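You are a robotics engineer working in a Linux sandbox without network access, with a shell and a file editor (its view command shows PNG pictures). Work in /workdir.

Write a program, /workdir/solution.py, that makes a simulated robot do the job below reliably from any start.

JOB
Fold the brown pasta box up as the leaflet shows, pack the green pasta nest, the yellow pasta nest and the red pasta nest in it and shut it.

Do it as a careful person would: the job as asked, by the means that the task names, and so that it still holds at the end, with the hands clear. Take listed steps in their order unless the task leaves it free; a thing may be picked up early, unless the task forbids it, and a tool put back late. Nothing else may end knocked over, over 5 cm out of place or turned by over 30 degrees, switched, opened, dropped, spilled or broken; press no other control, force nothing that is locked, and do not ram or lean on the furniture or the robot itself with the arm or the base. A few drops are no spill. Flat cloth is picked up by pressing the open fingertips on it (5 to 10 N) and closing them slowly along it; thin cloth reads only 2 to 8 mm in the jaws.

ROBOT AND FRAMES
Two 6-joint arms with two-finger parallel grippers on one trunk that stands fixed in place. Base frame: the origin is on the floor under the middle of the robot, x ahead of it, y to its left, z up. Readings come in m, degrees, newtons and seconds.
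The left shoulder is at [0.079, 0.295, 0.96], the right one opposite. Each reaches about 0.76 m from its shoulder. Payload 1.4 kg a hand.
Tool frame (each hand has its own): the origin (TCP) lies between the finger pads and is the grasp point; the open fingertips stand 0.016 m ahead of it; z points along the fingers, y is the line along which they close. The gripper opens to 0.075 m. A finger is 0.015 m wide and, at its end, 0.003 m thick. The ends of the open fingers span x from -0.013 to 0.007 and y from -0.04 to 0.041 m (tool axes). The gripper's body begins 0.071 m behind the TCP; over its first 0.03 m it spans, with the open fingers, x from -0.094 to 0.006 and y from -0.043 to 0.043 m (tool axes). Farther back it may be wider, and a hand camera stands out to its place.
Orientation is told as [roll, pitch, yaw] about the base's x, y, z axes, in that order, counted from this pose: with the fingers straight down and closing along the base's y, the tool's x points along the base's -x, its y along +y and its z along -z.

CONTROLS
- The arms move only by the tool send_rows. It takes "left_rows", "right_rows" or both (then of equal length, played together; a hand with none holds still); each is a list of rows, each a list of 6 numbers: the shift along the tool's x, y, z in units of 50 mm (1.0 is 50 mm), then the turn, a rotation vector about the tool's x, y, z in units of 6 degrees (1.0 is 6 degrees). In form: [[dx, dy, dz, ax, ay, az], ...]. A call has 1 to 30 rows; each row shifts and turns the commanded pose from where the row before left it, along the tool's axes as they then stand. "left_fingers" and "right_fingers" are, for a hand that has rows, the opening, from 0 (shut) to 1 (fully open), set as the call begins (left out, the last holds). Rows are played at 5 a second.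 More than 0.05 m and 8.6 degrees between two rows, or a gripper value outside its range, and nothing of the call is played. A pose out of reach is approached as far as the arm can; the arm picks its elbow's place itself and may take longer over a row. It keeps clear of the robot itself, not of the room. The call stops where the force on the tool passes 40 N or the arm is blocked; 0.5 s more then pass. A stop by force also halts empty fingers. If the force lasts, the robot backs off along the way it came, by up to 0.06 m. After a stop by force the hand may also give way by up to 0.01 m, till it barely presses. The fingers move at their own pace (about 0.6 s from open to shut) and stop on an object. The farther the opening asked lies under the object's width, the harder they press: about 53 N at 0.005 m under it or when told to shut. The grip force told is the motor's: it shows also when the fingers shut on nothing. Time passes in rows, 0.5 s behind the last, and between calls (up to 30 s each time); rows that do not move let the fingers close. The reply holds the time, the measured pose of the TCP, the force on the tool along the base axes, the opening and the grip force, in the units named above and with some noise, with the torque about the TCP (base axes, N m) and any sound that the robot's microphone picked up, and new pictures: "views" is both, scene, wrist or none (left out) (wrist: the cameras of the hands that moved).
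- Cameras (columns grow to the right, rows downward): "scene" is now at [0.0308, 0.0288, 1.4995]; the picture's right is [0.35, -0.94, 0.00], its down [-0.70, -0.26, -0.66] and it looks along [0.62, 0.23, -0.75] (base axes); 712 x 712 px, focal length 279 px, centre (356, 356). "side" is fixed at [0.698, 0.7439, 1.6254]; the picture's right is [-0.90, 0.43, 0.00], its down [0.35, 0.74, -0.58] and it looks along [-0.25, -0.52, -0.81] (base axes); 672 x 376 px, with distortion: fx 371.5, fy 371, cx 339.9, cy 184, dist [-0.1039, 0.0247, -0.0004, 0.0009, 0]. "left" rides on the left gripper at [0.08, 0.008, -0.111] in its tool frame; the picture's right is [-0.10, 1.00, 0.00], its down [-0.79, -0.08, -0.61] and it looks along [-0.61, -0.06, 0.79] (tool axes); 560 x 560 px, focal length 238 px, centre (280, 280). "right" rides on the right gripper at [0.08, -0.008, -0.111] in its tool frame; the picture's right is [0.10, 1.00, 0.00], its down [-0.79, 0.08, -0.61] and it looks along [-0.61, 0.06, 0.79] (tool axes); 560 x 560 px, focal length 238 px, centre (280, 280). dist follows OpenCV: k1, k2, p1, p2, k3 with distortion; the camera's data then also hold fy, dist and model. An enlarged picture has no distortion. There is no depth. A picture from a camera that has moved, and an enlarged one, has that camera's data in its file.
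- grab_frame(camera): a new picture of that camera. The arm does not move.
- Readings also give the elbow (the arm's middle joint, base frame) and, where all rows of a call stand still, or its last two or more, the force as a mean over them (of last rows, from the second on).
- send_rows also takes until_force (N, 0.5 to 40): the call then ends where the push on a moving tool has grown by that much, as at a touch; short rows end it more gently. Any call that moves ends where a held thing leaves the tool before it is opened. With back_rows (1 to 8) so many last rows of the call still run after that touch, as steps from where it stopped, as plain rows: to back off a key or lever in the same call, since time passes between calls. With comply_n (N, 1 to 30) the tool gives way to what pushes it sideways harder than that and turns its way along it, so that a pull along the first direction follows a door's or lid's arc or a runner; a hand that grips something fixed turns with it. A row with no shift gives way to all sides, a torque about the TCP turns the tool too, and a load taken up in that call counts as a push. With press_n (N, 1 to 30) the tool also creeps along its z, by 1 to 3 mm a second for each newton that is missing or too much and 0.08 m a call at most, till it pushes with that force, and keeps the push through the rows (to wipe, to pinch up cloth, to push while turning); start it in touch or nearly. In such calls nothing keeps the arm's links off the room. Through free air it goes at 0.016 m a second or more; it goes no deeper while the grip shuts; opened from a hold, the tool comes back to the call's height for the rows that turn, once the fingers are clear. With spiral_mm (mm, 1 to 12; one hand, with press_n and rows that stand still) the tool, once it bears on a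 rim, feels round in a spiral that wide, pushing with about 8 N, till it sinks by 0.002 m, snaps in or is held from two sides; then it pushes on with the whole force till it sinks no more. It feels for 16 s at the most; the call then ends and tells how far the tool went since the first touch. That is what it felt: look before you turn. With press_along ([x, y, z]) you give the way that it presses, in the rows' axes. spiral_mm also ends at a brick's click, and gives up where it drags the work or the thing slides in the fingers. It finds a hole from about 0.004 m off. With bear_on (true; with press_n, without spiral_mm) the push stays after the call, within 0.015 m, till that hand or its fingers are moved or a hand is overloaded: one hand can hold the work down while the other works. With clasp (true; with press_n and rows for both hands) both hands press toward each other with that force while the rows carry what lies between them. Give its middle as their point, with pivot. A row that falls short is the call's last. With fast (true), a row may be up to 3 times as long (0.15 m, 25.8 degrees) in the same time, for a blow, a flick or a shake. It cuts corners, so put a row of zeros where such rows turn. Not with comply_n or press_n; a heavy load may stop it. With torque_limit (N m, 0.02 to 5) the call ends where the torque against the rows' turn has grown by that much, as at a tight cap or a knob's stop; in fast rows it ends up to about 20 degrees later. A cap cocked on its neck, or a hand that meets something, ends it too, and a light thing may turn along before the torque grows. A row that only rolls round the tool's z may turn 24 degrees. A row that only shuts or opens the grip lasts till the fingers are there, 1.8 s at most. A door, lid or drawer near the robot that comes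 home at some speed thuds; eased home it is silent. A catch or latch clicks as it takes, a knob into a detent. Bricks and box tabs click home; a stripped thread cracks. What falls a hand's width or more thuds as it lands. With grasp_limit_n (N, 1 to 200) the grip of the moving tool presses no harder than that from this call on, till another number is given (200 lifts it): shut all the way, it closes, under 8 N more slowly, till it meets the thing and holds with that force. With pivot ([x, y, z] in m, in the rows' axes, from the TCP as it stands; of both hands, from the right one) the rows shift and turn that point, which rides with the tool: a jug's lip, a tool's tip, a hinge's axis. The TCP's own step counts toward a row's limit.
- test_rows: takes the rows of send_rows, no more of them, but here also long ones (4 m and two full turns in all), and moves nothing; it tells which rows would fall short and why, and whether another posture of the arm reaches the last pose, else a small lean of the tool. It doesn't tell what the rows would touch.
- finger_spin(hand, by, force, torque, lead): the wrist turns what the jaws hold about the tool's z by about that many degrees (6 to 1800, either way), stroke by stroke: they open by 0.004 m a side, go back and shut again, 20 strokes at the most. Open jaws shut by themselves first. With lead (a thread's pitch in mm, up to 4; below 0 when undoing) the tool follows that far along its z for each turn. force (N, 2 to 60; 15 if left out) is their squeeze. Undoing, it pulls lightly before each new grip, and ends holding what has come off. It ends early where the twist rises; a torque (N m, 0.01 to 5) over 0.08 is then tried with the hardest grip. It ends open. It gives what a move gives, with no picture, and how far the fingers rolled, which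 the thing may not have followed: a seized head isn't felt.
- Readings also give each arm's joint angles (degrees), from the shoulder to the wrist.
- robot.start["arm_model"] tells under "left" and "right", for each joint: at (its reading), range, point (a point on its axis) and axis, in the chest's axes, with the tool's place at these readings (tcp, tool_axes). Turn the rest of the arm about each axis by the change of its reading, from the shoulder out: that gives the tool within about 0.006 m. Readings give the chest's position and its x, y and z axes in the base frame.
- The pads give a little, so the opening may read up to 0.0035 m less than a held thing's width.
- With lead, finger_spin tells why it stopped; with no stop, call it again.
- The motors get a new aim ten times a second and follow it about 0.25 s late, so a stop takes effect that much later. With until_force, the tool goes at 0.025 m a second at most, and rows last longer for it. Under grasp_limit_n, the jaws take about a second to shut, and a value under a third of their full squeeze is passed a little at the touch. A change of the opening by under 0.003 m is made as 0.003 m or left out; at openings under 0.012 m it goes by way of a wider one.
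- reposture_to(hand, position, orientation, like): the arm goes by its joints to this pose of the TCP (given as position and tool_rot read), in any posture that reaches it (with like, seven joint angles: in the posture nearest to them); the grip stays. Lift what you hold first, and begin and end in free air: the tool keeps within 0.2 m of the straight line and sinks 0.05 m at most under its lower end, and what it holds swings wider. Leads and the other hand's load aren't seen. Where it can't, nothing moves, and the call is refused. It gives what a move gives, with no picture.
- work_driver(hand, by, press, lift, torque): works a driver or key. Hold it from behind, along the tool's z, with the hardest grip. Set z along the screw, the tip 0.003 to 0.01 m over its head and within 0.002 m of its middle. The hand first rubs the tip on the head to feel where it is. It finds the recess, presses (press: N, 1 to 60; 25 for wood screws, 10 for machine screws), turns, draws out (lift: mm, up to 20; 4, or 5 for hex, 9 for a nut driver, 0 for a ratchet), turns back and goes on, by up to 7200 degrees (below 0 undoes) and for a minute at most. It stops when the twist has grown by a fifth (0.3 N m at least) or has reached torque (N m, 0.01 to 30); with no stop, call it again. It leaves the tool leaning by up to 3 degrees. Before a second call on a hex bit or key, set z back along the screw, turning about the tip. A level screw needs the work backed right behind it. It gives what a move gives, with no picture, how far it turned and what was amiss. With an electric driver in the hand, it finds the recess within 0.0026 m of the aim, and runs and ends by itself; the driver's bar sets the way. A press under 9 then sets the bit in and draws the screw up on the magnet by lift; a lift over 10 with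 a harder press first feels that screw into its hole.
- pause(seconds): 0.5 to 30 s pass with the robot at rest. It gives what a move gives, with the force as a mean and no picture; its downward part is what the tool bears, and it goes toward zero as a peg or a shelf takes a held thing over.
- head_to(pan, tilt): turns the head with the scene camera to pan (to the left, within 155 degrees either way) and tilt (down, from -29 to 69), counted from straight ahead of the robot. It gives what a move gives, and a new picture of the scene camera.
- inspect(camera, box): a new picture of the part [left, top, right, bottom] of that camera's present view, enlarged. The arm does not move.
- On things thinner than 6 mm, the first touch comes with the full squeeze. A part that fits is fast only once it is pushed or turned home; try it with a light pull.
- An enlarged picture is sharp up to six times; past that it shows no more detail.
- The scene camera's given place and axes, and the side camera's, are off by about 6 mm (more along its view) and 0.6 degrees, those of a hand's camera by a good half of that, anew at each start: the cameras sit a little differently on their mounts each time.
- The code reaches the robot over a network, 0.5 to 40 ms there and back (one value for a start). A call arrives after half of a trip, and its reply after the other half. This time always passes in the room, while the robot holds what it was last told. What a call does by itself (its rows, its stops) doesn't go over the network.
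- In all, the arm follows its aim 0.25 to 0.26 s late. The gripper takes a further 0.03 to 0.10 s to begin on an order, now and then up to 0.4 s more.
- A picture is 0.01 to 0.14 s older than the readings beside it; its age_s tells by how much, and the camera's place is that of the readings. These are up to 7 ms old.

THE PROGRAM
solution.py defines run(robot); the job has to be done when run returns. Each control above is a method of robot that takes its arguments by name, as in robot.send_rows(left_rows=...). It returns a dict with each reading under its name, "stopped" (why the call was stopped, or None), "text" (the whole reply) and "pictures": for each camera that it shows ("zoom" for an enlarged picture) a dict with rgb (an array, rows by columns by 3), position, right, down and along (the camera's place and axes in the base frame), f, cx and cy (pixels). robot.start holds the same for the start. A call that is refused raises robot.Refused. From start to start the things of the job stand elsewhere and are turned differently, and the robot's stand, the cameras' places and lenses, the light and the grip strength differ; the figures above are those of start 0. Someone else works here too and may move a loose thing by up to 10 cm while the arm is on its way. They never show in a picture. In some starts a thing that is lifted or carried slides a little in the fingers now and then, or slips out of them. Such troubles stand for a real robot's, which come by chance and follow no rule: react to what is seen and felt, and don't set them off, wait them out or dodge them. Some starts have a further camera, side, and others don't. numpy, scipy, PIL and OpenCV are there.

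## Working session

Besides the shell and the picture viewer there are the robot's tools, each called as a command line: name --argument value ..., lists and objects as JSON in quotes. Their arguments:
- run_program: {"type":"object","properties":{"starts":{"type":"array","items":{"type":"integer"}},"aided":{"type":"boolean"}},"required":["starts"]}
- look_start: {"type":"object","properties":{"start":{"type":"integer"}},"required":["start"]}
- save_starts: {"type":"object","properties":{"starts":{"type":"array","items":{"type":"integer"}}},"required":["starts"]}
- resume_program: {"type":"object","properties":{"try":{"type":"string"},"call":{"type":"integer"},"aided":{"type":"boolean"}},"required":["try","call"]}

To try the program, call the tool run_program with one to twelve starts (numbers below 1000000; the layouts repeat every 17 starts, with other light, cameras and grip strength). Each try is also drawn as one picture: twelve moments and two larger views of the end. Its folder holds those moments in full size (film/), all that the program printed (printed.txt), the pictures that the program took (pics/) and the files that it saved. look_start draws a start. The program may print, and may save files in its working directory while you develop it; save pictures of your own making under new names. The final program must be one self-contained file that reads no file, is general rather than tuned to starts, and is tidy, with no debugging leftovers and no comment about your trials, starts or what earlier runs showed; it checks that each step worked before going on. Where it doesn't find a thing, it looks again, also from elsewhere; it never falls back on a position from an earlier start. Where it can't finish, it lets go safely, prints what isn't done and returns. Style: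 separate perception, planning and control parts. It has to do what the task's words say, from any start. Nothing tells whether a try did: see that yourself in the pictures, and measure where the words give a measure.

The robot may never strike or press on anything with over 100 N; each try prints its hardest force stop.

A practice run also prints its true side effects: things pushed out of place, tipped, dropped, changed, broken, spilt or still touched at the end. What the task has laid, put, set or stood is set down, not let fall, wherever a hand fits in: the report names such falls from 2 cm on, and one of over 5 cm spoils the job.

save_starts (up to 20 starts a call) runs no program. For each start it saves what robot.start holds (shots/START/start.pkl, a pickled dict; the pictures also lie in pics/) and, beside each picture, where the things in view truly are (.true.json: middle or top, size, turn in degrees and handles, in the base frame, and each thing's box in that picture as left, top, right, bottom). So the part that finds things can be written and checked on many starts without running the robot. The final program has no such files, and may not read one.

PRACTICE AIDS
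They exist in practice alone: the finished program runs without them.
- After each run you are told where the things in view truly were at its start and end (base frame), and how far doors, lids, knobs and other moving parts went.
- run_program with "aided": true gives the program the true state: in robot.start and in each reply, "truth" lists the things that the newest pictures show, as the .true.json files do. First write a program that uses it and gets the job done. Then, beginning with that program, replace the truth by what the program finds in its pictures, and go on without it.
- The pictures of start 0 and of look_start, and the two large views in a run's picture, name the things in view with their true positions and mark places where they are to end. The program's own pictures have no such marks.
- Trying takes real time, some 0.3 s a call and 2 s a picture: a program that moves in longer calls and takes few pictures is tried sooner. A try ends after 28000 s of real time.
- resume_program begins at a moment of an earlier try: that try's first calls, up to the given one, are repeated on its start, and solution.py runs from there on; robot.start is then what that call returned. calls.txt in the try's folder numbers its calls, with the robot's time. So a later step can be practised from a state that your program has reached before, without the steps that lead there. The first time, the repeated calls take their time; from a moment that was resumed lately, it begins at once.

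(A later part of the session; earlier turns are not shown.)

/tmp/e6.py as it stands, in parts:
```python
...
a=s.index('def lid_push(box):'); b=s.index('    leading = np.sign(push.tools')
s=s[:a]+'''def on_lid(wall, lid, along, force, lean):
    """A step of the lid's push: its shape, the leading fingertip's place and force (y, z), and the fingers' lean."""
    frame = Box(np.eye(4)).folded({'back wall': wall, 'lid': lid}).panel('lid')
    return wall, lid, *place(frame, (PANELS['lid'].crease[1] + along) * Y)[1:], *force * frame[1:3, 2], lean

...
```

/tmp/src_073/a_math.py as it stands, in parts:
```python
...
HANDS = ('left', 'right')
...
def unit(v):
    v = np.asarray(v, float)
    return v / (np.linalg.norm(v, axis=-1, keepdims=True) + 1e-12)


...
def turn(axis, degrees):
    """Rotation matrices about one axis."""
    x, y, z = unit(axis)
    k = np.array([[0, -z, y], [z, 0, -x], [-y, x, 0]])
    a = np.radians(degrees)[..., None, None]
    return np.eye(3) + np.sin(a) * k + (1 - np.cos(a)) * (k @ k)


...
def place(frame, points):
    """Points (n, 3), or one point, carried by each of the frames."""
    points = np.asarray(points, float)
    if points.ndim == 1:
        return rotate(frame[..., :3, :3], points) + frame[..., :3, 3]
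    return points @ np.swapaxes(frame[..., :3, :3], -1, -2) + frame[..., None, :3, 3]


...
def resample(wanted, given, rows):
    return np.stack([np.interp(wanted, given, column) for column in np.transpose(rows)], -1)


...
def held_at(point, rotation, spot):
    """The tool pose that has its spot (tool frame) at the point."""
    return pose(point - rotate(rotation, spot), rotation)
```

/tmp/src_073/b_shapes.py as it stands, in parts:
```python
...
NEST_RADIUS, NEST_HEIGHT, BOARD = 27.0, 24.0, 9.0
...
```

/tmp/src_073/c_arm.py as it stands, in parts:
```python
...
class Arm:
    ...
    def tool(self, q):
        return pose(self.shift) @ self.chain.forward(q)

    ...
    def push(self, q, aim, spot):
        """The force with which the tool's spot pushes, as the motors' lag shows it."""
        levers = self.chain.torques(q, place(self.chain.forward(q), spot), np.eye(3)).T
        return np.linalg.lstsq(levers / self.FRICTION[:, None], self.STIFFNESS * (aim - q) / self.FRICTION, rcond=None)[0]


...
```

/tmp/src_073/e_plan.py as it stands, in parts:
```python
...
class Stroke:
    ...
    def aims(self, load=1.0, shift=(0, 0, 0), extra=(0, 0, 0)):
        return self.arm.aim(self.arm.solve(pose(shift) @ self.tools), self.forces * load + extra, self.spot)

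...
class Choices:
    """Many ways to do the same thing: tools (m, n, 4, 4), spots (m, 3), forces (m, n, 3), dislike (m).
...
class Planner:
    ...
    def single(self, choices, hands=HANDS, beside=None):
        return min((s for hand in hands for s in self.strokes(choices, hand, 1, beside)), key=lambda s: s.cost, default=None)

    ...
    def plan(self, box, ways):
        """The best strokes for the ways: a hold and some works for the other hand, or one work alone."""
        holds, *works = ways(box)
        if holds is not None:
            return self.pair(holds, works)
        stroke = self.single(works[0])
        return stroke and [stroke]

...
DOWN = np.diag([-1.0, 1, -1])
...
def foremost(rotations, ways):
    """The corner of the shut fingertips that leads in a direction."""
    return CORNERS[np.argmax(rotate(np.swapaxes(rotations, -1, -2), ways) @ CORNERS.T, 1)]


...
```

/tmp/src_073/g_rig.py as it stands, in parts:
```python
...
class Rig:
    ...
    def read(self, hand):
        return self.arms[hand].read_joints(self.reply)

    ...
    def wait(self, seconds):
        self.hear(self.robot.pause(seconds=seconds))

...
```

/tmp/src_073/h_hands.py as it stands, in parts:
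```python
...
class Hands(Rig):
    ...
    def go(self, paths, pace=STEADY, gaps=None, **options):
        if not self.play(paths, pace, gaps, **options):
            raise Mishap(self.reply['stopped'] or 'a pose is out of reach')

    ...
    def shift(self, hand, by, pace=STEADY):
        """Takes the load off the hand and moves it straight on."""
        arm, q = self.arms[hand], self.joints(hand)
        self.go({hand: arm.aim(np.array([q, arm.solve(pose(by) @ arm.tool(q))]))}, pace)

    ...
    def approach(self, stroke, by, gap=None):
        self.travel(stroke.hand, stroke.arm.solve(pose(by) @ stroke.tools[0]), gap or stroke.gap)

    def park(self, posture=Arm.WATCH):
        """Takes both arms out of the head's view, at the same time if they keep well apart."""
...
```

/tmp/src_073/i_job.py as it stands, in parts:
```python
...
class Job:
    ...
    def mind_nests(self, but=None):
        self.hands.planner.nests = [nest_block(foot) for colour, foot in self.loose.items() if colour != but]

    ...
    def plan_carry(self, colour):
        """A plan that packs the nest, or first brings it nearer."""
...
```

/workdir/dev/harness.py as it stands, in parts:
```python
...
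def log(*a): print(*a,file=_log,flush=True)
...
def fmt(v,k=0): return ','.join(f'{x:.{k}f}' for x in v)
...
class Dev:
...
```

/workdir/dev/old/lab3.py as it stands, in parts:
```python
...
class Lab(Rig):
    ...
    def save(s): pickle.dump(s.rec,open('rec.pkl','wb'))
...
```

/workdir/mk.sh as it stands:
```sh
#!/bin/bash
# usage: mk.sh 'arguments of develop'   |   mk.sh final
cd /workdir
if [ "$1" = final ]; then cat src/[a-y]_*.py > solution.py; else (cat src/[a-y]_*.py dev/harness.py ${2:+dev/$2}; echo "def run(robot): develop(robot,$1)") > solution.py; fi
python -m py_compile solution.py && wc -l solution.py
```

View /workdir/runs/073_start31/film.png

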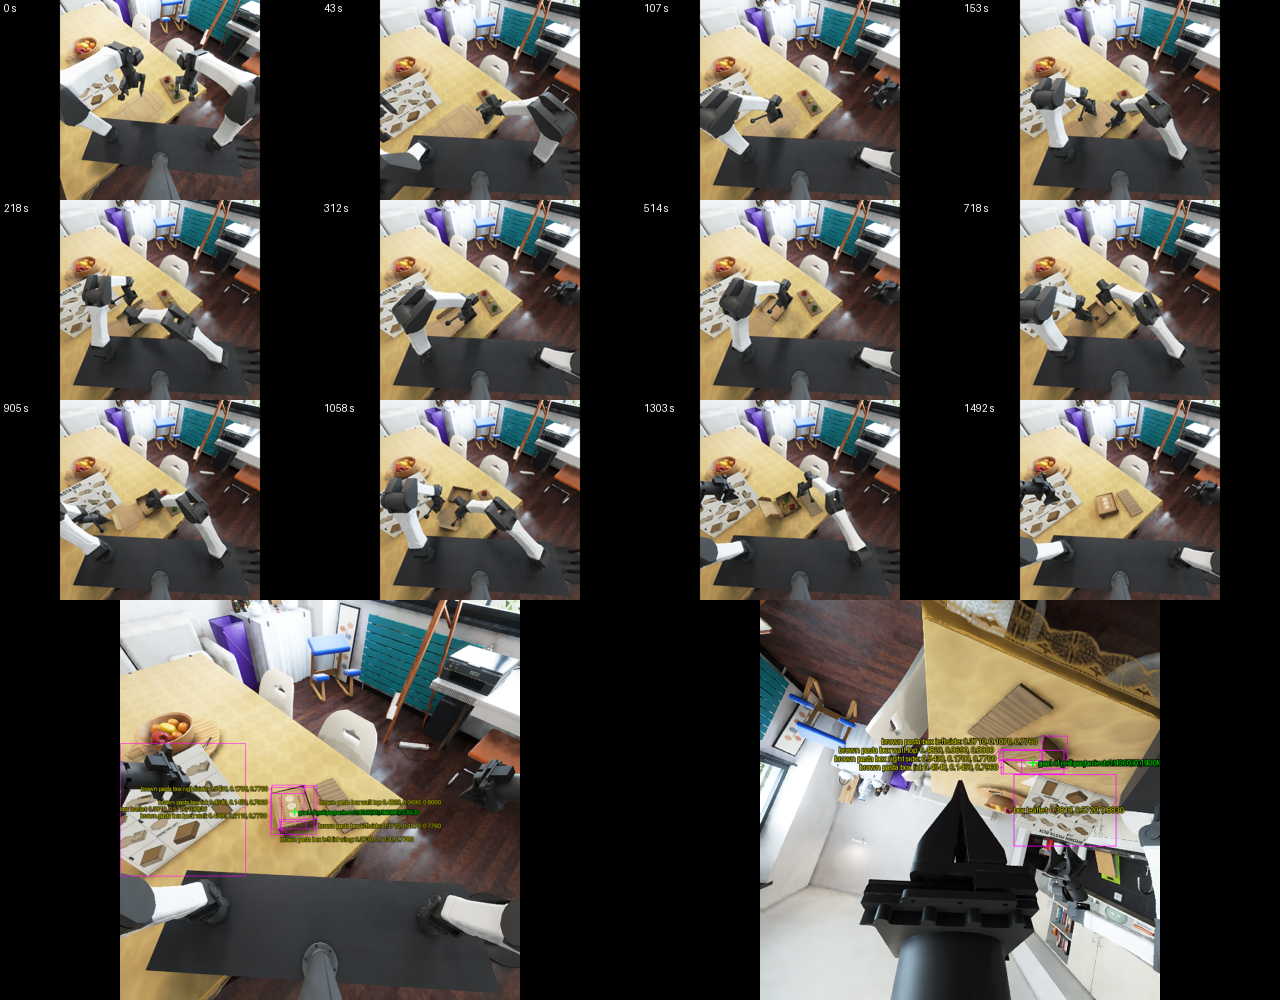

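```bash
cd /workdir; sed -n '/== 16/,$p' runs/073_start31/log.txt | cut -c1-165 | grep -v '^     [a-z]*$' | grep -v resync
```

```text
== 16 shutting the lid t=1273 mem=447
  PLAN lug:l0.0 z(16,0,-99)x(-10,0,-2) 459,124 35
    check 0.31/0.37
     . 581 l 4,-72,-1 F0,1,-0 R3 g44 || 
     . 582 l 5,-75,-3 F-0,0,1 R8 g9 || I=99 B=42 @459,164,50
     . 583 l 6,-75,-3 F-0,0,1 R9 g9 || @460,128,35
     . 584 l 6,-75,-3 F-1,0,1 R1 g44 || I=98
     . 585 l -0,-71,31 F-1,1,5 R3 g44 || 
  LOOK #589 t=1296 q=0.39 l8/0.33 r17/0.35 @461,128,35 err 0.5,-0.1,0.5 [] cpu 2: L=89 R=89 lf=89 rf=89 lb=90 rb=90 F=89 T=79 I=99 B=42 D=6 P=50 lw=92 rw=90 stale lf
  PLAN shut:l0.6 z(-0,-77,-64)x(-10,-0,0) hold:r0.4 z(41,59,-70)x(-9,3,-3) hold:r0.4 z(41,8,-91)x(-9,-1,-4)
    check 0.37/0.39
     . 592 r -1,-83,32 F2,2,-2 R11 || D=6
     . 594 l -2,197,94 F0,-17,-8 R3 g75 | r -1,-82,32 F2,2,-1 R9 || 
     . 595 l -2,197,94 F0,-17,-8 R3 g75 | r -1,-82,32 F2,2,-2 R7 || 
  MISHAP the wings are caught on the ears
  withdraw
     . 596 l -3,219,136 F-0,3,2 R2 g75 || 
     . 597 r -10,-103,74 F1,0,1 R5 || 
  LOOK #601 t=1318 q=0.39 l6/0.31 r17/0.36 @461,128,35 err 0.7,-0.2,0.6 [P=-3] cpu 3: L=89 R=89 lf=89 rf=89 lb=90 rb=90 F=89 T=79 I=99 B=42 D=6 P=50 lw=92 rw=90 stal
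  PLAN lug:l0.1 z(16,0,-99)x(-10,0,-2) 461,128 20
    check 0.36/0.39
     . 604 l 4,-72,-1 F0,1,-0 R6 g44 || 
     . 605 l 4,-74,-4 F-0,1,2 R7 g9 || I=100 B=41 @462,129,35 tilt1
     . 606 l 1,-75,-5 F-1,1,4 R11 g9 || @460,133,22
     . 607 l 2,-75,-6 F-1,1,4 R2 g44 || I=98
     . 608 l -6,-73,28 F-0,1,5 R6 g44 || 
  LOOK #612 t=1354 q=0.38 l8/0.37 r18/0.31 @460,133,22 err 0.3,-0.3,-0.2 [T=-4] cpu 2: L=89 R=89 lf=89 rf=89 lb=90 rb=90 F=89 T=81 I=101 B=41 D=6 P=50 lw=92 rw=90 st
  PLAN shut:l0.9 z(59,-62,-52)x(-8,-5,-4) hold:r0.2 z(21,63,-75)x(-10,1,-2) hold:r0.3 z(41,8,-91)x(-9,-1,-4)
    check 0.36/0.38
     . 615 r 1,-82,37 F1,2,-3 R3 || 
     . 617 l -2,194,90 F6,-8,-3 R3 g75 | r 0,-82,37 F1,2,-3 R3 || 
     . 618 l 1,144,121 F2,-4,-3 R4 g75 | r 2,-80,38 F1,2,-2 R8 || B=57 D=7
     . 619 l 0,109,126 F3,-6,-5 R2 g75 | r 1,-78,35 F1,1,-1 R3 || B=71 D=9 @460,132,22
     . 620 l -2,77,123 F1,-3,-2 R4 g75 | r 1,-78,35 F1,1,-1 R2 || B=84 D=11
     . 621 l -3,56,114 F3,-8,-6 R4 g75 | r -1,-79,32 F0,1,0 R6 || B=90 D=18
     . 622 l -4,40,104 F-0,-2,-3 R4 g75 | r -2,-79,32 F0,2,-0 R9 || D=33
     . 623 l -3,31,96 F4,-10,-10 R4 g75 | r -3,-79,32 F-0,1,0 R9 || D=45
     . 624 l -3,23,85 F5,-9,-11 R6 g75 | r -2,-79,33 F-0,1,0 R7 || D=57
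    lid plan -84,115 seen -87,109 true -86,112 q=0.36
     . 627 l -4,23,85 F1,-3,-5 R5 g75 || D=58
     . 628 r -9,-88,95 F-2,0,3 R9 | l -4,24,84 F2,-4,-6 R1 g75 || P=52
     . 629 r -10,-86,89 F-2,2,1 R4 | l -5,23,84 F-1,-1,-2 R5 g75 || P=60
     . 630 r -9,-77,80 F-0,4,-0 R13 | l -4,24,85 F3,-8,-8 R4 g75 || D=57 P=81
     . 631 r -10,-63,72 F-2,4,2 R9 | l -4,24,85 F2,-7,-6 R4 g75 || D=56 P=104
     . 632 r -9,-63,68 F0,6,-0 R15 | l -4,24,83 F4,-12,-11 R11 g75 || B=89 D=60 P=106
     . 633 r -10,-68,58 F0,9,-2 R11 | l -4,23,78 F5,-13,-13 R14 g75 || B=87 D=67 P=99
     . 634 r -9,-72,52 F0,11,-2 R12 | l -4,22,75 F4,-12,-12 R19 g75 || B=86 D=71 P=95 @461,133,21
     . 635 r -9,-72,52 F-1,10,-1 R14 | l -4,22,75 F4,-11,-12 R17 g75 || D=72
     . 636 r -9,-71,52 F-2,11,-1 R11 | l -3,18,68 F-0,-5,-10 R10 g75 || lb=89 rb=89 D=80 P=92 lw=91
     . 637 r -9,-71,52 F-3,11,0 R10 | l -4,17,66 F6,-16,-28 R30 g75 || F=89 @461,134,21
     . 638 r -9,-70,52 F-2,10,-1 R16 | l -4,16,67 F-1,-6,-4 R5 g75 || F=90 @456,141,21
     . 639 r -9,-69,53 F-2,10,-1 R13 | l -4,16,67 F-0,-6,-4 R5 g75 || @455,141,21
     . 640 r -9,-70,52 F-2,10,-1 R13 | l -3,15,68 F8,-20,-23 R31 g75 || F=89 @456,141,21
   STOP 641 stopped in row 5 (left hand): the force on the tool passed its limit at 45 N (the readings
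     . 641 r -9,-68,53 F0,0,0 R4 | l -5,15,66 F0,0,0 R8 g75 || @461,138,20
  MISHAP stopped in row 5 (left hand): the force on the tool passed its limit at 45 N (the readings are from after the stop); the commanded pose is now the measured 
  withdraw
     . 642 l -27,26,102 F-7,13,15 R4 g75 || D=81 @460,140,20
     . 643 r -19,-70,100 F-1,-2,4 R2 || D=78 P=89 @456,145,20
  LOOK #649 t=1414 q=0.43 l8/0.32 r18/0.09 @457,144,20 err 0.4,-0.5,-0.2 [lb=-3 P=-11 lw=3] cpu 3: L=89 R=89 lf=89 rf=89 lb=89 rb=89 F=89 T=81 I=98 B=86 D=78 P=89 lw
  PLAN shut:l0.1 z(0,-62,-79)x(-10,-0,0) hold:r0.1 z(21,52,-83)x(-10,1,-2) hold:r0.3 z(41,8,-91)x(-9,-1,-4)
    check 0.42/0.43
     . 652 r 2,-78,37 F1,1,-1 R11 || 
     . 654 l 1,51,107 F-0,-17,-23 R29 g75 | r 3,-78,26 F0,10,-0 R11 || lb=101 rb=101 F=90 B=66 D=60 rw=88 @465,117,22
     . 655 l 1,50,107 F-0,-15,-21 R25 g75 | r 3,-78,26 F0,9,-0 R11 || lb=105 rb=105 B=67
  MISHAP the wings are caught on the ears
  withdraw
     . 656 l 3,48,150 F-1,1,1 R4 g75 || T=82 B=62 D=54 P=55 lw=87 rw=87 @455,139,19
     . 657 r -3,-94,78 F-1,-2,3 R2 || rb=90 @455,140,19
  LOOK #661 t=1436 q=0.39 l14/0.18 r16/0.19 @456,138,19 err 0.2,-2.2,0.5 [lb=-4 rb=-3 B=-4 D=3 P=9 rw=-3] cpu 3: L=89 R=89 lf=90 rf=89 lb=91 rb=90 F=91 T=82 I=97 B=5
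  PLAN shut:l0.8 z(41,-90,-16)x(-9,-4,-1) hold:r0.1 z(21,52,-83)x(-10,1,-2) hold:r0.3 z(41,8,-91)x(-9,-1,-4)
    check 0.29/0.39
     . 664 r 1,-81,37 F-0,0,-1 R9 || lb=91 B=51 D=48
     . 666 l -3,104,105 F-0,5,2 R5 g75 | r 1,-80,37 F-0,0,-1 R6 || 
     . 667 l -2,86,113 F1,-1,1 R2 g75 | r -2,-79,34 F-0,-0,0 R4 || B=59 D=47 @456,138,19
     . 668 l -2,71,113 F-1,4,0 R4 g75 | r -3,-78,32 F-1,-1,2 R7 || B=67
     . 669 l -3,59,113 F-2,2,0 R6 g75 | r -4,-79,33 F-1,0,2 R10 || B=72 tilt1
     . 670 l -1,48,109 F-1,-2,0 R4 g75 | r -3,-78,36 F-0,2,0 R7 || B=80 @456,138,20
     . 671 l -1,35,106 F-0,-2,1 R4 g75 | r -2,-79,35 F-0,3,-0 R5 || B=87 tilt1
     . 672 l -1,25,99 F-0,-3,0 R6 g75 | r -2,-79,35 F-0,3,-0 R3 || B=90
     . 673 l -3,22,82 F-1,2,-0 R3 g75 | r -2,-79,35 F-0,1,-0 R4 || B=85 D=67
    lid plan -80,105 seen -83,97 true -82,98 q=0.33
     . 676 l -4,22,82 F-1,3,2 R3 g75 || B=84
     . 677 r -9,-84,90 F-0,0,-1 R7 | l -4,22,83 F-1,3,1 R2 g75 || D=66 P=56
     . 678 r -9,-82,89 F1,2,-2 R10 | l -4,22,84 F-1,2,2 R2 g75 || P=59
     . 679 r -9,-75,79 F0,3,-1 R4 | l -4,22,84 F-1,2,2 R3 g75 || P=76
     . 680 r -9,-64,73 F-0,4,-1 R8 | l -3,21,85 F-0,-1,0 R4 g75 || lb=89 rb=89 P=94 @455,138,20
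     . 681 r -8,-57,68 F1,5,-2 R8 | l -4,20,85 F-0,-2,-1 R4 g75 || D=67 P=106 @455,137,19
     . 682 r -9,-61,60 F3,6,-6 R5 | l -4,18,81 F-0,-4,-2 R5 g75 || D=70 P=102 @455,139,19
     . 683 r -9,-66,50 F1,6,-3 R11 | l -2,18,75 F1,-9,-7 R6 g75 || I=97 B=85 D=74 P=98 @454,142,19
     . 684 r -9,-66,50 F1,6,-2 R12 | l -3,17,75 F1,-8,-7 R7 g75 || 
     . 685 r -10,-68,51 F1,6,-2 R13 | l -2,15,69 F1,-10,-13 R12 g75 || B=86 D=79 P=96 @454,143,19
     . 686 r -10,-68,50 F0,7,-1 R14 | l -1,13,64 F1,-9,-19 R24 g75 || D=83 P=92
     . 687 r -6,-90,52 F-0,-1,3 R2 || B=87 D=92 P=88 lw=88 @452,137,20
     . 688 l -6,18,49 F4,-4,-17 R13 g75 || lb=91 rb=91 B=91 @453,137,20
     . 689 l -6,16,50 F3,-2,-24 R25 g75 || 
     . 690 l -3,46,109 F-1,2,3 R4 g75 || lb=90 rb=90 B=88 D=95 P=85
  LOOK #694 t=1491 q=0.48 l9/0.46 r19/0.35 @453,137,20 err -0.5,0.1,0.2 [lb=-3 T=-7 rw=-4] cpu 3: L=90 R=90 lf=89 rf=89 lb=90 rb=90 F=90 T=82 I=98 B=88 D=95 P=71 lw=
DONE t=1491 cpu=311 mem=447
```

```bash
cd /workdir; sed -n '/== 16/,$p' runs/073_start26/log.txt | cut -c1-165 | grep -v '^     [a-z]*$' | grep -v resync;  sed -n '/== 15/,/== 16/p' runs/073_start34/log.txt | cut -c1-130 | grep -v '^     [a-z]*$' | grep -v 'resync\|LOOK' | head -32
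```

```text
== 16 shutting the lid t=1100 mem=446
  PLAN shut:l0.5 z(0,-77,-64)x(-10,-0,0) hold:r0.7 z(59,43,-69)x(-6,8,0) hold:r0.6 z(41,0,-91)x(-9,-2,-4)
    check 0.35/0.38
     . 516 r 1,-78,37 F2,-0,-1 R12 || 
     . 519 l 1,189,102 F-2,-12,-6 R2 g75 | r 1,-78,37 F2,-0,-1 R5 || @501,28,45
     . 520 l -0,145,123 F-1,-2,-2 R2 g75 | r 2,-78,38 F1,0,-0 R7 || B=57 D=8
     . 521 l 0,106,131 F-1,-3,-2 R4 g75 | r 1,-77,36 F-0,0,1 R8 || B=72 D=10
     . 522 l 1,77,127 F-1,-5,-4 R5 g75 | r 2,-77,36 F0,1,0 R4 || B=84 D=12
     . 523 l 1,54,118 F-1,-4,-3 R6 g75 | r 3,-78,39 F1,1,-0 R6 || B=91 D=20
     . 524 l 1,40,109 F-1,-3,-4 R6 g75 | r 3,-78,39 F2,2,-0 R7 || D=32
     . 525 l 1,28,101 F-1,-3,-5 R6 g75 | r 3,-78,39 F2,2,-0 R7 || D=44
     . 526 l 1,19,88 F-0,-1,-3 R5 g75 | r 3,-77,35 F-1,0,1 R11 || D=56
    lid plan -84,114 seen -86,114 true -84,115 q=0.39
     . 529 l 1,20,88 F0,-0,-3 R4 g75 || D=57
     . 530 r -7,-86,97 F1,-0,1 R2 | l 1,20,88 F0,-0,-3 R4 g75 || 
     . 531 r -7,-83,89 F-0,2,0 R12 | l 3,21,87 F-1,-2,-4 R3 g75 || B=90 P=64
     . 532 r -7,-76,80 F0,3,1 R9 | l 3,21,87 F-1,-4,-5 R4 g75 || P=80
     . 533 r -6,-66,74 F0,4,0 R10 | l 2,21,88 F-0,-6,-5 R6 g75 || B=91 D=56 P=99
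     . 534 r -7,-63,68 F-1,5,0 R11 | l 1,22,85 F-1,-8,-8 R9 g75 || B=88 D=62 P=101 @500,28,44
     . 535 r -7,-68,61 F1,7,-3 R8 | l 1,20,81 F-1,-9,-9 R12 g75 || B=87 D=66 P=96
     . 536 r -7,-71,52 F1,10,-2 R12 | l 1,20,77 F-1,-10,-10 R11 g75 || lb=89 rb=89 B=85 D=72 P=91 @499,28,44
     . 537 r -8,-72,52 F2,11,-2 R14 | l 1,20,77 F-1,-10,-10 R13 g75 || P=90
     . 538 r -6,-70,53 F3,12,-3 R14 | l 2,17,70 F-1,-11,-16 R19 g75 || B=86 D=78 P=87 rw=91 @498,29,44
     . 539 r -5,-70,53 F3,12,-4 R13 | l 2,17,67 F-2,-13,-25 R32 g75 || F=89 P=88
     . 540 r -5,-70,54 F3,12,-4 R12 | l 0,17,69 F0,-6,-4 R6 g75 || F=90 P=87 @496,32,44
     . 541 r -5,-70,54 F3,12,-5 R13 | l 1,18,69 F-0,-6,-4 R7 g75 || 
     . 542 r -4,-70,54 F3,12,-6 R11 | l 2,17,70 F-2,-14,-18 R25 g75 || F=89
     . 543 r -4,-71,53 F3,12,-7 R14 | l 1,17,67 F-3,-16,-28 R37 g75 || T=82 I=97
     . 544 r -4,-70,54 F3,13,-7 R17 | l 1,18,69 F-0,-6,-5 R3 g75 || T=83 I=96
     . 545 r -5,-71,54 F4,13,-8 R17 | l 0,18,69 F-0,-7,-5 R5 g75 || @496,33,44
     . 546 r -5,-71,54 F3,13,-7 R14 | l 1,17,69 F-2,-14,-18 R27 g75 || rw=90
   STOP 547 stopped in row 4 (left hand): the force on the tool passed its limit at 41 N (the readings
     . 547 r -6,-73,53 F0,0,0 R3 | l -1,18,66 F0,0,0 R10 g75 || D=79 P=77 @496,31,45
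  MISHAP stopped in row 4 (left hand): the force on the tool passed its limit at 41 N (the readings are from after the stop); the commanded pose is now the measured 
  withdraw
     . 548 l -1,27,107 F2,7,10 R5 g75 || P=74 @491,37,45
     . 549 r -17,-75,99 F-2,-3,4 R3 || B=80 D=60 P=54 lw=89 @483,44,45
  LOOK #555 t=1165 q=0.38 l24/0.22 r4/0.14 @482,46,45 err -0.3,2.0,0.2 [lb=5 B=-3 D=4] cpu 3: L=89 R=90 lf=89 rf=89 lb=89 rb=89 F=88 T=79 I=101 B=51 D=46 P=54 lw=89 
  PLAN shut:l0.7 z(-41,-90,-16)x(-9,4,1) hold:r0.6 z(59,52,-62)x(-8,4,-5) hold:r0.3 z(41,8,-91)x(-9,-1,-4)
    check 0.24/0.38
     . 558 r -2,-77,33 F2,0,-0 R8 || B=51 D=46 @484,44,44
     . 560 l -2,113,104 F-1,-3,0 R3 g75 | r -2,-77,33 F2,0,-0 R6 || 
     . 561 l -1,90,111 F-1,-3,0 R3 g75 | r -2,-77,33 F-1,1,-0 R8 || B=59
     . 562 l 0,76,111 F-2,-3,-0 R3 g75 | r -2,-77,33 F-2,1,1 R11 || B=65 @484,45,44
     . 563 l -1,63,111 F-2,-3,-0 R3 g75 | r -1,-77,36 F-1,1,1 R8 || F=90 B=72 @484,46,44
     . 564 l 0,50,108 F-1,-4,-1 R4 g75 | r -2,-78,35 F-0,2,1 R3 || B=80 @484,46,45
     . 565 l -1,37,105 F-1,-3,-0 R4 g75 | r -1,-77,35 F-0,2,1 R9 || B=87 @484,46,44
     . 566 l -1,28,100 F-1,-5,-0 R7 g75 | r -0,-77,36 F-0,3,1 R6 || lb=90 rb=90 B=90 D=47 @485,45,44
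     . 567 l -1,23,82 F-0,2,-2 R5 g75 | r -0,-77,35 F-1,1,1 R9 || B=86 D=67 @484,46,44
    lid plan -83,112 seen -88,97 true -85,96 q=0.42
     . 570 l -1,24,83 F0,2,-1 R3 g75 || F=89 B=85 D=66
     . 571 r -12,-84,93 F0,-0,2 R7 | l -1,25,83 F0,2,-1 R2 g75 || 
     . 572 r -11,-79,88 F0,1,1 R9 | l 0,23,85 F0,0,-1 R3 g75 || B=84 D=68 P=59
     . 573 r -11,-73,79 F0,2,2 R6 | l 0,23,86 F0,-0,-1 R3 g75 || lb=89 rb=89 P=74
     . 574 r -11,-65,73 F1,2,2 R8 | l -0,22,86 F-0,-2,-1 R3 g75 || D=67 P=90 @484,47,44
     . 575 r -11,-61,69 F1,3,-0 R5 | l -0,21,85 F-0,-5,-2 R7 g75 || D=68 P=98
     . 576 r -11,-59,58 F0,4,-1 R5 | l -0,20,80 F0,-5,-2 R9 g75 || D=71 P=103
     . 577 r -11,-61,55 F1,4,-3 R4 | l -1,20,79 F-1,-4,-4 R7 g75 || B=85 D=72 P=101
     . 578 r -11,-61,53 F1,5,-3 R5 | l -0,20,78 F-1,-4,-4 R7 g75 || D=73 P=100
     . 579 r -11,-64,50 F1,5,-1 R5 | l 0,18,70 F-1,-7,-10 R11 g75 || B=86 D=78 P=97 @483,48,44
     . 580 r -11,-66,49 F-0,6,1 R8 | l 1,16,63 F-1,-5,-15 R16 g75 || D=84 P=92 @482,49,44
     . 581 r -10,-96,56 F0,0,-1 R11 || lb=90 rb=90 B=88 D=94 P=85
     . 582 l 3,14,50 F-3,-1,-13 R11 g75 || lb=91 rb=91 F=90 T=85 B=90 D=92 P=87
     . 583 l 2,14,50 F-3,1,-21 R20 g75 || B=91
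     . 584 l 2,43,110 F0,1,1 R5 g75 || lb=90 rb=90 B=88 D=94 P=84
  LOOK #588 t=1218 q=0.40 l2/0.34 r7/0.39 @482,50,44 err -0.2,0.5,0.1 [lb=6 B=12 D=-12] cpu 4: L=90 R=90 lf=89 rf=89 lb=90 rb=90 F=89 T=78 I=97 B=88 D=94 P=85 lw=87 
DONE t=1218 cpu=200 mem=446
== 15 packing the red nest t=1116 mem=443
  PLAN slide:l1.3 z(-12,-73,-67)x(10,-2,-0) 491,110 59
    nest off [ 3.  -2.  16.8]
     . 501 l -99,-165,13 F-1,5,3 R6 || B=42 @483,106,54
     . 502 l -98,-164,22 F-1,6,4 R9 || 
  NESTS #508 red 700,1,757 err -1,-1,0; yellow 2,38 err 0,-0,-0; green -48,-15 err -1,1,-0;
  PLAN slide:r1.2 z(52,-53,-67)x(7,7,-0) 483,107 54
    nest off [ 0.  -3.  16.8]
     . 511 r -99,-149,10 F-1,0,2 R5 || D=7
     . 512 r -98,-147,23 F-4,1,4 R1 || 
  NESTS #518 red 698,0,757 err -1,-1,0; yellow 1,39 err -1,-0,-0; green -48,-15 err -1,1,-0;
  PLAN slide:r1.2 z(52,-53,-67)x(7,7,-0) 484,107 54
    nest off [ 0.  -2.  16.8]
     . 521 r -102,-150,10 F-0,-0,1 R4 || 
     . 522 r -101,-149,26 F0,-0,-1 R5 || 
  NESTS #528 red 698,0,757 err -1,-1,0; yellow 1,39 err -1,-1,-0; green -48,-14 err -1,1,-0;
  PLAN slide:r1.2 z(52,-53,-67)x(7,7,-0) 484,107 54
    nest off [ 1.  -3.  16.8]
     . 531 r -101,-149,12 F3,-1,-2 R6 || 
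     . 532 r -100,-146,27 F0,-0,-0 R2 || 
  NESTS #538 red 697,-1,757 err -1,-1,0; yellow 1,39 err -1,-1,-0; green -48,-14 err -1,1,-0;
  PLAN slide:l1.2 z(-5,-69,-72)x(10,-1,-0) 484,107 54
    nest off [ 3.   1.  16.8]
     . 541 l -91,-193,37 F-3,5,-3 R8 || 
     . 542 l -91,-190,45 F-1,3,2 R3 || 
  NESTS #548 red 591,-79,757 err -1,-1,0; yellow 2,40 err -0,0,-0; green -48,-14 err -1,1,-0;
  PLAN lug:l0.0 z(-0,-16,-99)x(-0,10,-2) 444,107 54
    check 0.32/0.36
     . 551 l 89,-7,0 F1,0,-2 R3 g44 || 
     . 552 l 92,-6,-1 F0,0,-1 R6 g2 || @483,104,54 tilt1
     . 553 l 91,-6,-4 F0,0,2 R8 g2 || R=90 B=41 @444,106,54
     . 554 l 91,-6,-3 F-0,0,1 R2 g44 || 
```

```bash
cd /workdir; ls runs/073_start34/pics | awk -F_ '$1>=496 && $1<=545' | grep png | tr '\n' ' '; ls runs/073_start34/ck | sort -n | tail -22 | tr '\n' ' '; python - <<'P'
from PIL import Image
import glob
fs=[f for f in sorted(glob.glob('/workdir/runs/073_start34/pics/*.png')) if 498<=int(f.split('/')[-1][:3])<=541 and 'zoom' not in f]
print(fs)
ims=[Image.open(f).crop((130,130,430,430)).resize((450,450),Image.LANCZOS) for f in fs[:6]]
out=Image.new('RGB',(1350,900))
for i,m in enumerate(ims): out.paste(m,(i%3*450,i//3*450))
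out.save('/tmp/a.png')
P
```

```text
496_zoom.png 497_zoom.png 499_zoom.png 507_zoom.png 508_zoom.png 509_zoom.png 511_zoom.png 521_zoom.png 522_zoom.png 523_zoom.png 525_right.png 534_zoom.png 535_zoom.png 536_zoom.png 537_zoom.png 539_right.png 446.pkl 457.pkl 471.pkl 483.pkl 484.pkl 496.pkl 498.pkl 506.pkl 508.pkl 516.pkl 518.pkl 526.pkl 528.pkl 536.pkl 538.pkl 546.pkl 548.pkl 559.pkl 571.pkl 573.pkl 584.pkl 617.pkl ['/workdir/runs/073_start34/pics/525_right.png', '/workdir/runs/073_start34/pics/539_right.png']
```

View /tmp/a.png

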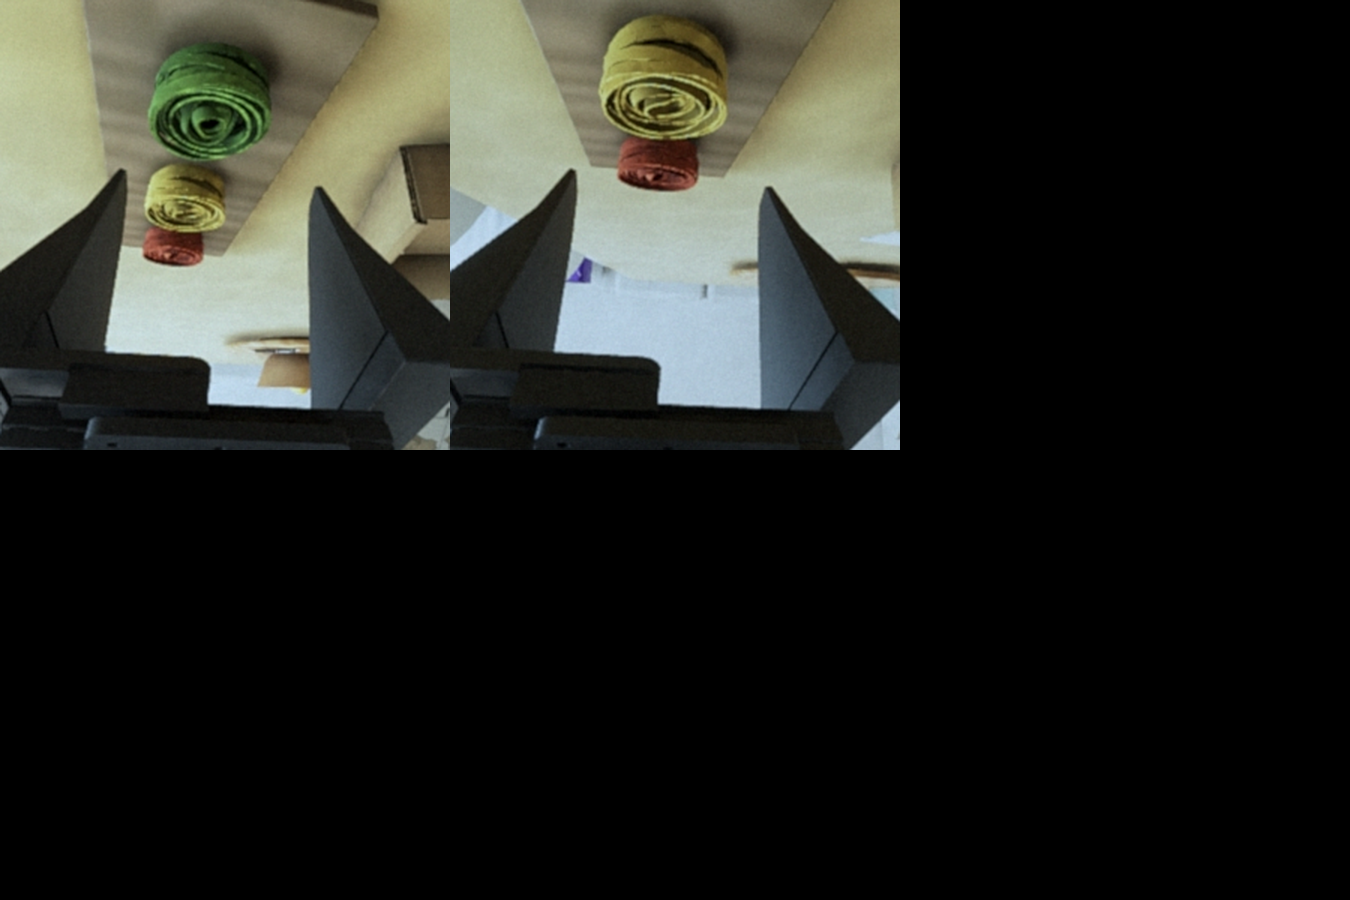

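```bash
cd /workdir; cat > dev/x20.py <<'P'
def extra(j):
    h=j.hands; plan=j.plan_carry('red'); k=plan[0]; log(k.hand,k.manner,k.points,np.degrees(k.joints))
    h.approach(k,30*Z)
    def say(tag):
        n=Dev.nests['red']; tip=place(h.tool(k.hand),k.spot); nest=place(Dev.map,n[:3])
        log(tag,'tip-nest',fmt(tip-nest,1),'nest',fmt(nest,1),'tilt',n[3],'F',fmt(h.push(k.hand,k.spot),1),'lag',fmt(np.degrees(h.aims[k.hand]-h.read(k.hand)),1))
    say('above')
    h.go({k.hand:k.aims(0)[0]},8); say('touch')
    a=k.aims()
    h.go({k.hand:a[0]},8); say('press')
    for q in resample(np.linspace(0,2,9)[1:],np.arange(len(a)),a):
        h.go({k.hand:q},8); say('drag')
    h.shift(k.hand,20*Z)
P
./mk.sh 'truth=False,resume="/workdir/runs/073_start34/ck/508.pkl",first=99,extra=extra' x20.py; sed -n 505,512p runs/073_start34/calls.txt | cut -c1-100
```

```text
2563 solution.py
505 1136.2 s inspect
506 1136.8 s inspect
507 1137.5 s inspect
508 1137.6 s inspect
509 1142.3 s send_rows
510 1142.3 s grab_frame
511 1148.3 s send_rows
512 1149.2 s send_rows
```

resume_program --try "073_start34" --call 508 --aided true

```text
start 34: the program ran to its end; ended at 1153 s after 12 calls; force stops 0; side effects: none; picture: runs/074_start34/film.png
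truly, at the start (base frame, m): brown pasta box middle [0.428, 0.175, 0.751], turned 45.0 degrees; green pasta nest middle [0.567, -0.109, 0.771], turned -49.0 degrees; brown pasta box inside top [0.426, 0.176, 0.753], turned 45.0 degrees; yellow pasta nest middle [0.636, -0.05, 0.771], turned 1.0 degrees; red pasta nest middle [0.704, 0.008, 0.771], turned 51.0 degrees; brown pasta box back wall middle [0.356, 0.246, 0.751], turned to -0.0 degrees (shut 90.0, open 0.0); brown pasta box left back ear middle [0.275, 0.164, 0.751], turned to 0.0 degrees (shut 90.0, open 0.0); brown pasta box lid middle [0.289, 0.314, 0.751], turned to 0.0 degrees (shut 90.0, open 0.0); brown pasta box left side middle [0.346, 0.093, 0.751], turned to 0.0 degrees (shut 90.0, open 0.0); brown pasta box left lid wing middle [0.212, 0.241, 0.751], turned to 0.0 degrees (shut 90.0, open 0.0); brown pasta box right back ear middle [0.438, 0.327, 0.751], turned to 0.0 degrees (shut 90.0, open 0.0); brown pasta box right lid wing middle [0.361, 0.39, 0.751], turned to 0.0 degrees (shut 90.0, open 0.0); brown pasta box right side middle [0.509, 0.257, 0.751], turned to 0.0 degrees (shut 90.0, open 0.0); brown pasta box lid flap middle [0.224, 0.378, 0.751], turned to 0.0 degrees (shut 90.0, open 0.0); brown pasta box front wall middle [0.499, 0.104, 0.751], turned to -0.0 degrees (shut 90.0, open 0.0); brown pasta box left front ear middle [0.418, 0.021, 0.751], turned to -0.0 degrees (shut 90.0, open 0.0)
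truly, at the end (base frame, m): brown pasta box middle [0.48, 0.11, 0.751], turned 54.0 degrees; green pasta nest middle [0.465, 0.062, 0.765], turned -57.0 degrees; brown pasta box inside top [0.479, 0.111, 0.753], turned 54.0 degrees; yellow pasta nest middle [0.45, 0.135, 0.765], turned 13.0 degrees; red pasta nest middle [0.697, 0.006, 0.771], turned 51.0 degrees; pasta board middle [0.626, -0.055, 0.754], turned -49.0 degrees; brown pasta box left front ear middle [0.503, 0.016, 0.776], turned to 89.6 degrees (shut 90.0, open 0.0); brown pasta box front wall middle [0.542, 0.065, 0.776], turned to 89.5 degrees (shut 90.0, open 0.0); brown pasta box wall top middle [0.54, 0.067, 0.8], turned to 80.8 degrees (shut 90.0, open 0.0); brown pasta box inner wall middle [0.537, 0.069, 0.777], turned to 98.2 degrees (shut 90.0, open 0.0); brown pasta box right front ear middle [0.577, 0.118, 0.776], turned to 89.6 degrees (shut 90.0, open 0.0); brown pasta box left side middle [0.426, 0.036, 0.776], turned to 89.0 degrees (shut 90.0, open 0.0); brown pasta box lid flap middle [0.316, 0.229, 0.911], turned to 51.1 degrees (shut 90.0, open 0.0); brown pasta box right side middle [0.535, 0.184, 0.776], turned to 88.7 degrees (shut 90.0, open 0.0); brown pasta box left back ear middle [0.384, 0.1, 0.776], turned to 92.7 degrees (shut 90.0, open 0.0); brown pasta box right lid wing middle [0.412, 0.268, 0.852], turned to 88.6 degrees (shut 90.0, open 0.0)
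truly, parts that move: brown pasta box back wall turns from 90 (shut) to 0 (open) degrees: -0 at the start, -0.2 to 90.6 on the way, 41.7 at the end; brown pasta box left back ear turns from 90 (shut) to 0 (open) degrees: 0 at the start, -2.2 to 161 on the way, 92.7 at the end; brown pasta box lid turns from 90 (shut) to 0 (open) degrees: 0 at the start, 0 to 24 on the way, 7.3 at the end; brown pasta box left side turns from 90 (shut) to 0 (open) degrees: 0 at the start, 0 to 135.5 on the way, 89 at the end; brown pasta box left lid wing turns from 90 (shut) to 0 (open) degrees: 0 at the start, 0 to 159.7 on the way, 92.4 at the end; brown pasta box right back ear turns from 90 (shut) to 0 (open) degrees: 0 at the start, -4.3 to 160.1 on the way, 92.2 at the end; brown pasta box right lid wing turns from 90 (shut) to 0 (open) degrees: 0 at the start, 0 to 154.3 on the way, 88.6 at the end; brown pasta box right side turns from 90 (shut) to 0 (open) degrees: 0 at the start, 0 to 136.6 on the way, 88.7 at the end
```

```bash
cd /workdir; grep -v '^     \.' runs/074_start34/log.txt | cut -c1-170
```

```text
right slide [[704.1   3.2 780.8]
 [669.1 -11.8 780.8]
 [634.1 -26.8 780.8]
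 [599.1 -41.8 780.8]
 [564.1 -56.8 780.8]] [[ 24.5  75.4  44.9  12.9 102.2 101.2]
 [ 24.6  64.2  68.2   0.9 102.3 101.3]
 [ 24.7  56.3  84.5  -7.5 102.3 101.4]
 [ 24.8  49.9  98.  -14.6 102.4 101.4]
 [ 25.   44.3 109.9 -20.9 102.5 101.5]]
above tip-nest 0.7,1.6,54.4 nest 700.4,2.2,756.8 tilt 0.0 F 1.3,0.9,-1.6 lag -0.1,0.6,-1.0,0.2,-0.2,0.2
touch tip-nest 1.6,3.0,26.6 nest 700.4,2.2,756.8 tilt 0.0 F 2.6,1.6,-2.4 lag -0.2,0.5,-0.5,-0.1,-0.1,0.3
press tip-nest -1.4,2.3,17.4 nest 700.4,2.2,756.8 tilt 0.0 F -3.0,-1.5,-1.2 lag -0.2,0.7,-0.6,2.5,-0.2,-0.6
drag tip-nest -6.5,-0.6,18.5 nest 700.4,2.2,756.8 tilt 0.0 F -3.9,-1.9,-0.6 lag -0.2,0.4,-0.0,2.6,-0.2,-0.6
drag tip-nest -15.0,-5.2,18.6 nest 700.4,2.2,756.8 tilt 0.0 F -3.4,-1.7,-1.5 lag -0.1,0.5,-0.2,2.9,-0.1,-0.7
drag tip-nest -31.5,-12.0,5.0 nest 700.4,2.2,756.8 tilt 0.0 F -4.1,-2.4,2.3 lag -0.1,-0.1,0.0,1.3,-0.1,-0.4
drag tip-nest -50.3,-19.7,-3.7 nest 700.4,2.2,756.8 tilt 0.0 F -2.3,-1.3,2.2 lag -0.2,0.1,-0.7,0.4,-0.1,-0.4
drag tip-nest -58.5,-23.6,-3.3 nest 700.4,2.2,756.8 tilt 0.0 F -1.5,-0.9,1.5 lag -0.2,0.1,-0.7,0.2,-0.1,-0.4
drag tip-nest -67.7,-26.0,-4.2 nest 700.4,2.2,756.8 tilt 0.0 F -3.0,-1.8,3.3 lag -0.3,-0.1,-0.6,0.3,-0.2,-0.3
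drag tip-nest -75.0,-30.2,-2.6 nest 700.4,2.2,756.8 tilt 0.0 F -2.2,-1.3,2.8 lag -0.2,-0.1,-0.2,-0.1,-0.1,-0.3
drag tip-nest -84.6,-34.0,-2.6 nest 700.4,2.2,756.8 tilt 0.0 F -2.4,-1.5,3.4 lag -0.2,-0.2,-0.0,-0.2,-0.1,-0.3
DONE t=1153 cpu=2 mem=130
```

```bash
cd /workdir; cat > dev/x21.py <<'P'
def extra(j):
    h=j.hands; j.mind_nests(but='red'); pl=h.planner; home=j.loose['red'].copy(); h.wait(0.5)
    nest=lambda:place(Dev.map,Dev.nests['red'][:3])
    def trial(hand,lean,spin,N,T,way=None,length=22):
        start=nest(); sh=h.arms[hand].chain.points[0]; way=unit((sh-start)*[1,1,0]) if way is None else way
        heading=np.arange(-64,65,4.); rot=turn(Z,heading)@turn(Y,-lean)@turn(Z,spin)@DOWN; spots=foremost(rot,-Z); sh=np.linspace(0,1,3)
        tools=held_at(start+NEST_HEIGHT*Z+(sh[:,None]*length-7)*way+0*heading[:,None,None],rot[:,None],spots[:,None])
        k=pl.single(Choices(tools,spots,np.c_[[0,T,T]]*way-N*Z,0,0,[h.box]*3,[],Z),[hand])
        if k is None: return log(hand,lean,spin,'none')
        h.approach(k,25*Z); h.go({hand:np.vstack([k.aims(0)[0],k.aims()[0]])},8); a=place(h.tool(hand),k.spot)-start; la=np.degrees(h.aims[hand]-h.read(hand))
        h.go({hand:k.aims()},8); b=place(h.tool(hand),k.spot)-start; lb=np.degrees(h.aims[hand]-h.read(hand)); h.shift(hand,25*Z)
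        log(hand,lean,spin,N,T,'tip',f'{a@way:.0f},{a[2]:.0f} > {b@way:.0f},{b[2]:.0f} lag {fmt(la[1:4],1)} > {fmt(lb[1:4],1)} moved {(nest()-start)@way:.0f}')
    for hand in HANDS[::-1]:
        for v in [(48,90,4,1.5),(48,-90,4,1.5),(44,90,4,1.5),(52,90,4,1.5),(56,90,4,1.5),(48,55,4,1.5),(48,-55,4,1.5),(48,90,6,2.5),(48,0,4,1.5),(48,180,4,1.5)]:
            trial(hand,*v)
            d=(home-nest())*[1,1,0]
            if np.linalg.norm(d)>9: log(' back'); trial(hand,50,90,4,1.5,unit(d),np.linalg.norm(d))
        h.park()
P
./mk.sh 'truth=False,resume="/workdir/runs/073_start34/ck/508.pkl",first=99,extra=extra' x21.py
```

```text
2568 solution.py
```

resume_program --try "073_start34" --call 508 --aided true

```text
start 34: the program ran to its end; ended at 1356 s after 123 calls; force stops 0; side effects: none; picture: runs/075_start34/film.png
truly, at the start (base frame, m): brown pasta box middle [0.428, 0.175, 0.751], turned 45.0 degrees; green pasta nest middle [0.567, -0.109, 0.771], turned -49.0 degrees; brown pasta box inside top [0.426, 0.176, 0.753], turned 45.0 degrees; yellow pasta nest middle [0.636, -0.05, 0.771], turned 1.0 degrees; red pasta nest middle [0.704, 0.008, 0.771], turned 51.0 degrees; brown pasta box back wall middle [0.356, 0.246, 0.751], turned to -0.0 degrees (shut 90.0, open 0.0); brown pasta box left back ear middle [0.275, 0.164, 0.751], turned to 0.0 degrees (shut 90.0, open 0.0); brown pasta box lid middle [0.289, 0.314, 0.751], turned to 0.0 degrees (shut 90.0, open 0.0); brown pasta box left side middle [0.346, 0.093, 0.751], turned to 0.0 degrees (shut 90.0, open 0.0); brown pasta box left lid wing middle [0.212, 0.241, 0.751], turned to 0.0 degrees (shut 90.0, open 0.0); brown pasta box right back ear middle [0.438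, 0.327, 0.751], turned to 0.0 degrees (shut 90.0, open 0.0); brown pasta box right lid wing middle [0.361, 0.39, 0.751], turned to 0.0 degrees (shut 90.0, open 0.0); brown pasta box right side middle [0.509, 0.257, 0.751], turned to 0.0 degrees (shut 90.0, open 0.0); brown pasta box lid flap middle [0.224, 0.378, 0.751], turned to 0.0 degrees (shut 90.0, open 0.0); brown pasta box front wall middle [0.499, 0.104, 0.751], turned to -0.0 degrees (shut 90.0, open 0.0); brown pasta box left front ear middle [0.418, 0.021, 0.751], turned to -0.0 degrees (shut 90.0, open 0.0)
truly, at the end (base frame, m): brown pasta box middle [0.48, 0.11, 0.751], turned 54.0 degrees; green pasta nest middle [0.465, 0.062, 0.765], turned -57.0 degrees; brown pasta box inside top [0.479, 0.111, 0.753], turned 54.0 degrees; yellow pasta nest middle [0.45, 0.135, 0.765], turned 13.0 degrees; red pasta nest middle [0.68, 0.007, 0.771], turned 51.0 degrees; brown pasta box lid flap middle [0.316, 0.229, 0.911], turned to 51.1 degrees (shut 90.0, open 0.0); brown pasta box right lid wing middle [0.412, 0.268, 0.852], turned to 88.6 degrees (shut 90.0, open 0.0); brown pasta box lid middle [0.351, 0.204, 0.838], turned to 7.3 degrees (shut 90.0, open 0.0); brown pasta box left lid wing middle [0.31, 0.127, 0.852], turned to 92.4 degrees (shut 90.0, open 0.0); brown pasta box right back ear middle [0.46, 0.205, 0.776], turned to 92.2 degrees (shut 90.0, open 0.0); box leaflet middle [0.534, 0.576, 0.883], turned -62.0 degrees; brown pasta box back wall middle [0.404, 0.166, 0.768], turned to 41.7 degrees (shut 90.0, open 0.0); brown pasta box left back ear middle [0.384, 0.1, 0.776], turned to 92.7 degrees (shut 90.0, open 0.0); brown pasta box right side middle [0.535, 0.184, 0.776], turned to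 88.7 degrees (shut 90.0, open 0.0)
truly, parts that move: brown pasta box back wall turns from 90 (shut) to 0 (open) degrees: -0 at the start, -0 to 41.7 on the way, 41.7 at the end; brown pasta box left back ear turns from 90 (shut) to 0 (open) degrees: 0 at the start, 0 to 92.7 on the way, 92.7 at the end; brown pasta box lid turns from 90 (shut) to 0 (open) degrees: 0 at the start, 0 to 7.3 on the way, 7.3 at the end; brown pasta box left side turns from 90 (shut) to 0 (open) degrees: 0 at the start, 0 to 89 on the way, 89 at the end; brown pasta box left lid wing turns from 90 (shut) to 0 (open) degrees: 0 at the start, 0 to 92.4 on the way, 92.4 at the end; brown pasta box right back ear turns from 90 (shut) to 0 (open) degrees: 0 at the start, 0 to 92.2 on the way, 92.2 at the end; brown pasta box right lid wing turns from 90 (shut) to 0 (open) degrees: 0 at the start, 0 to 88.6 on the way, 88.6 at the end; brown pasta box right side turns from 90 (shut) to 0 (open) degrees: 0 at the start, 0 to 88.7 on the way, 88.7 at the end
```

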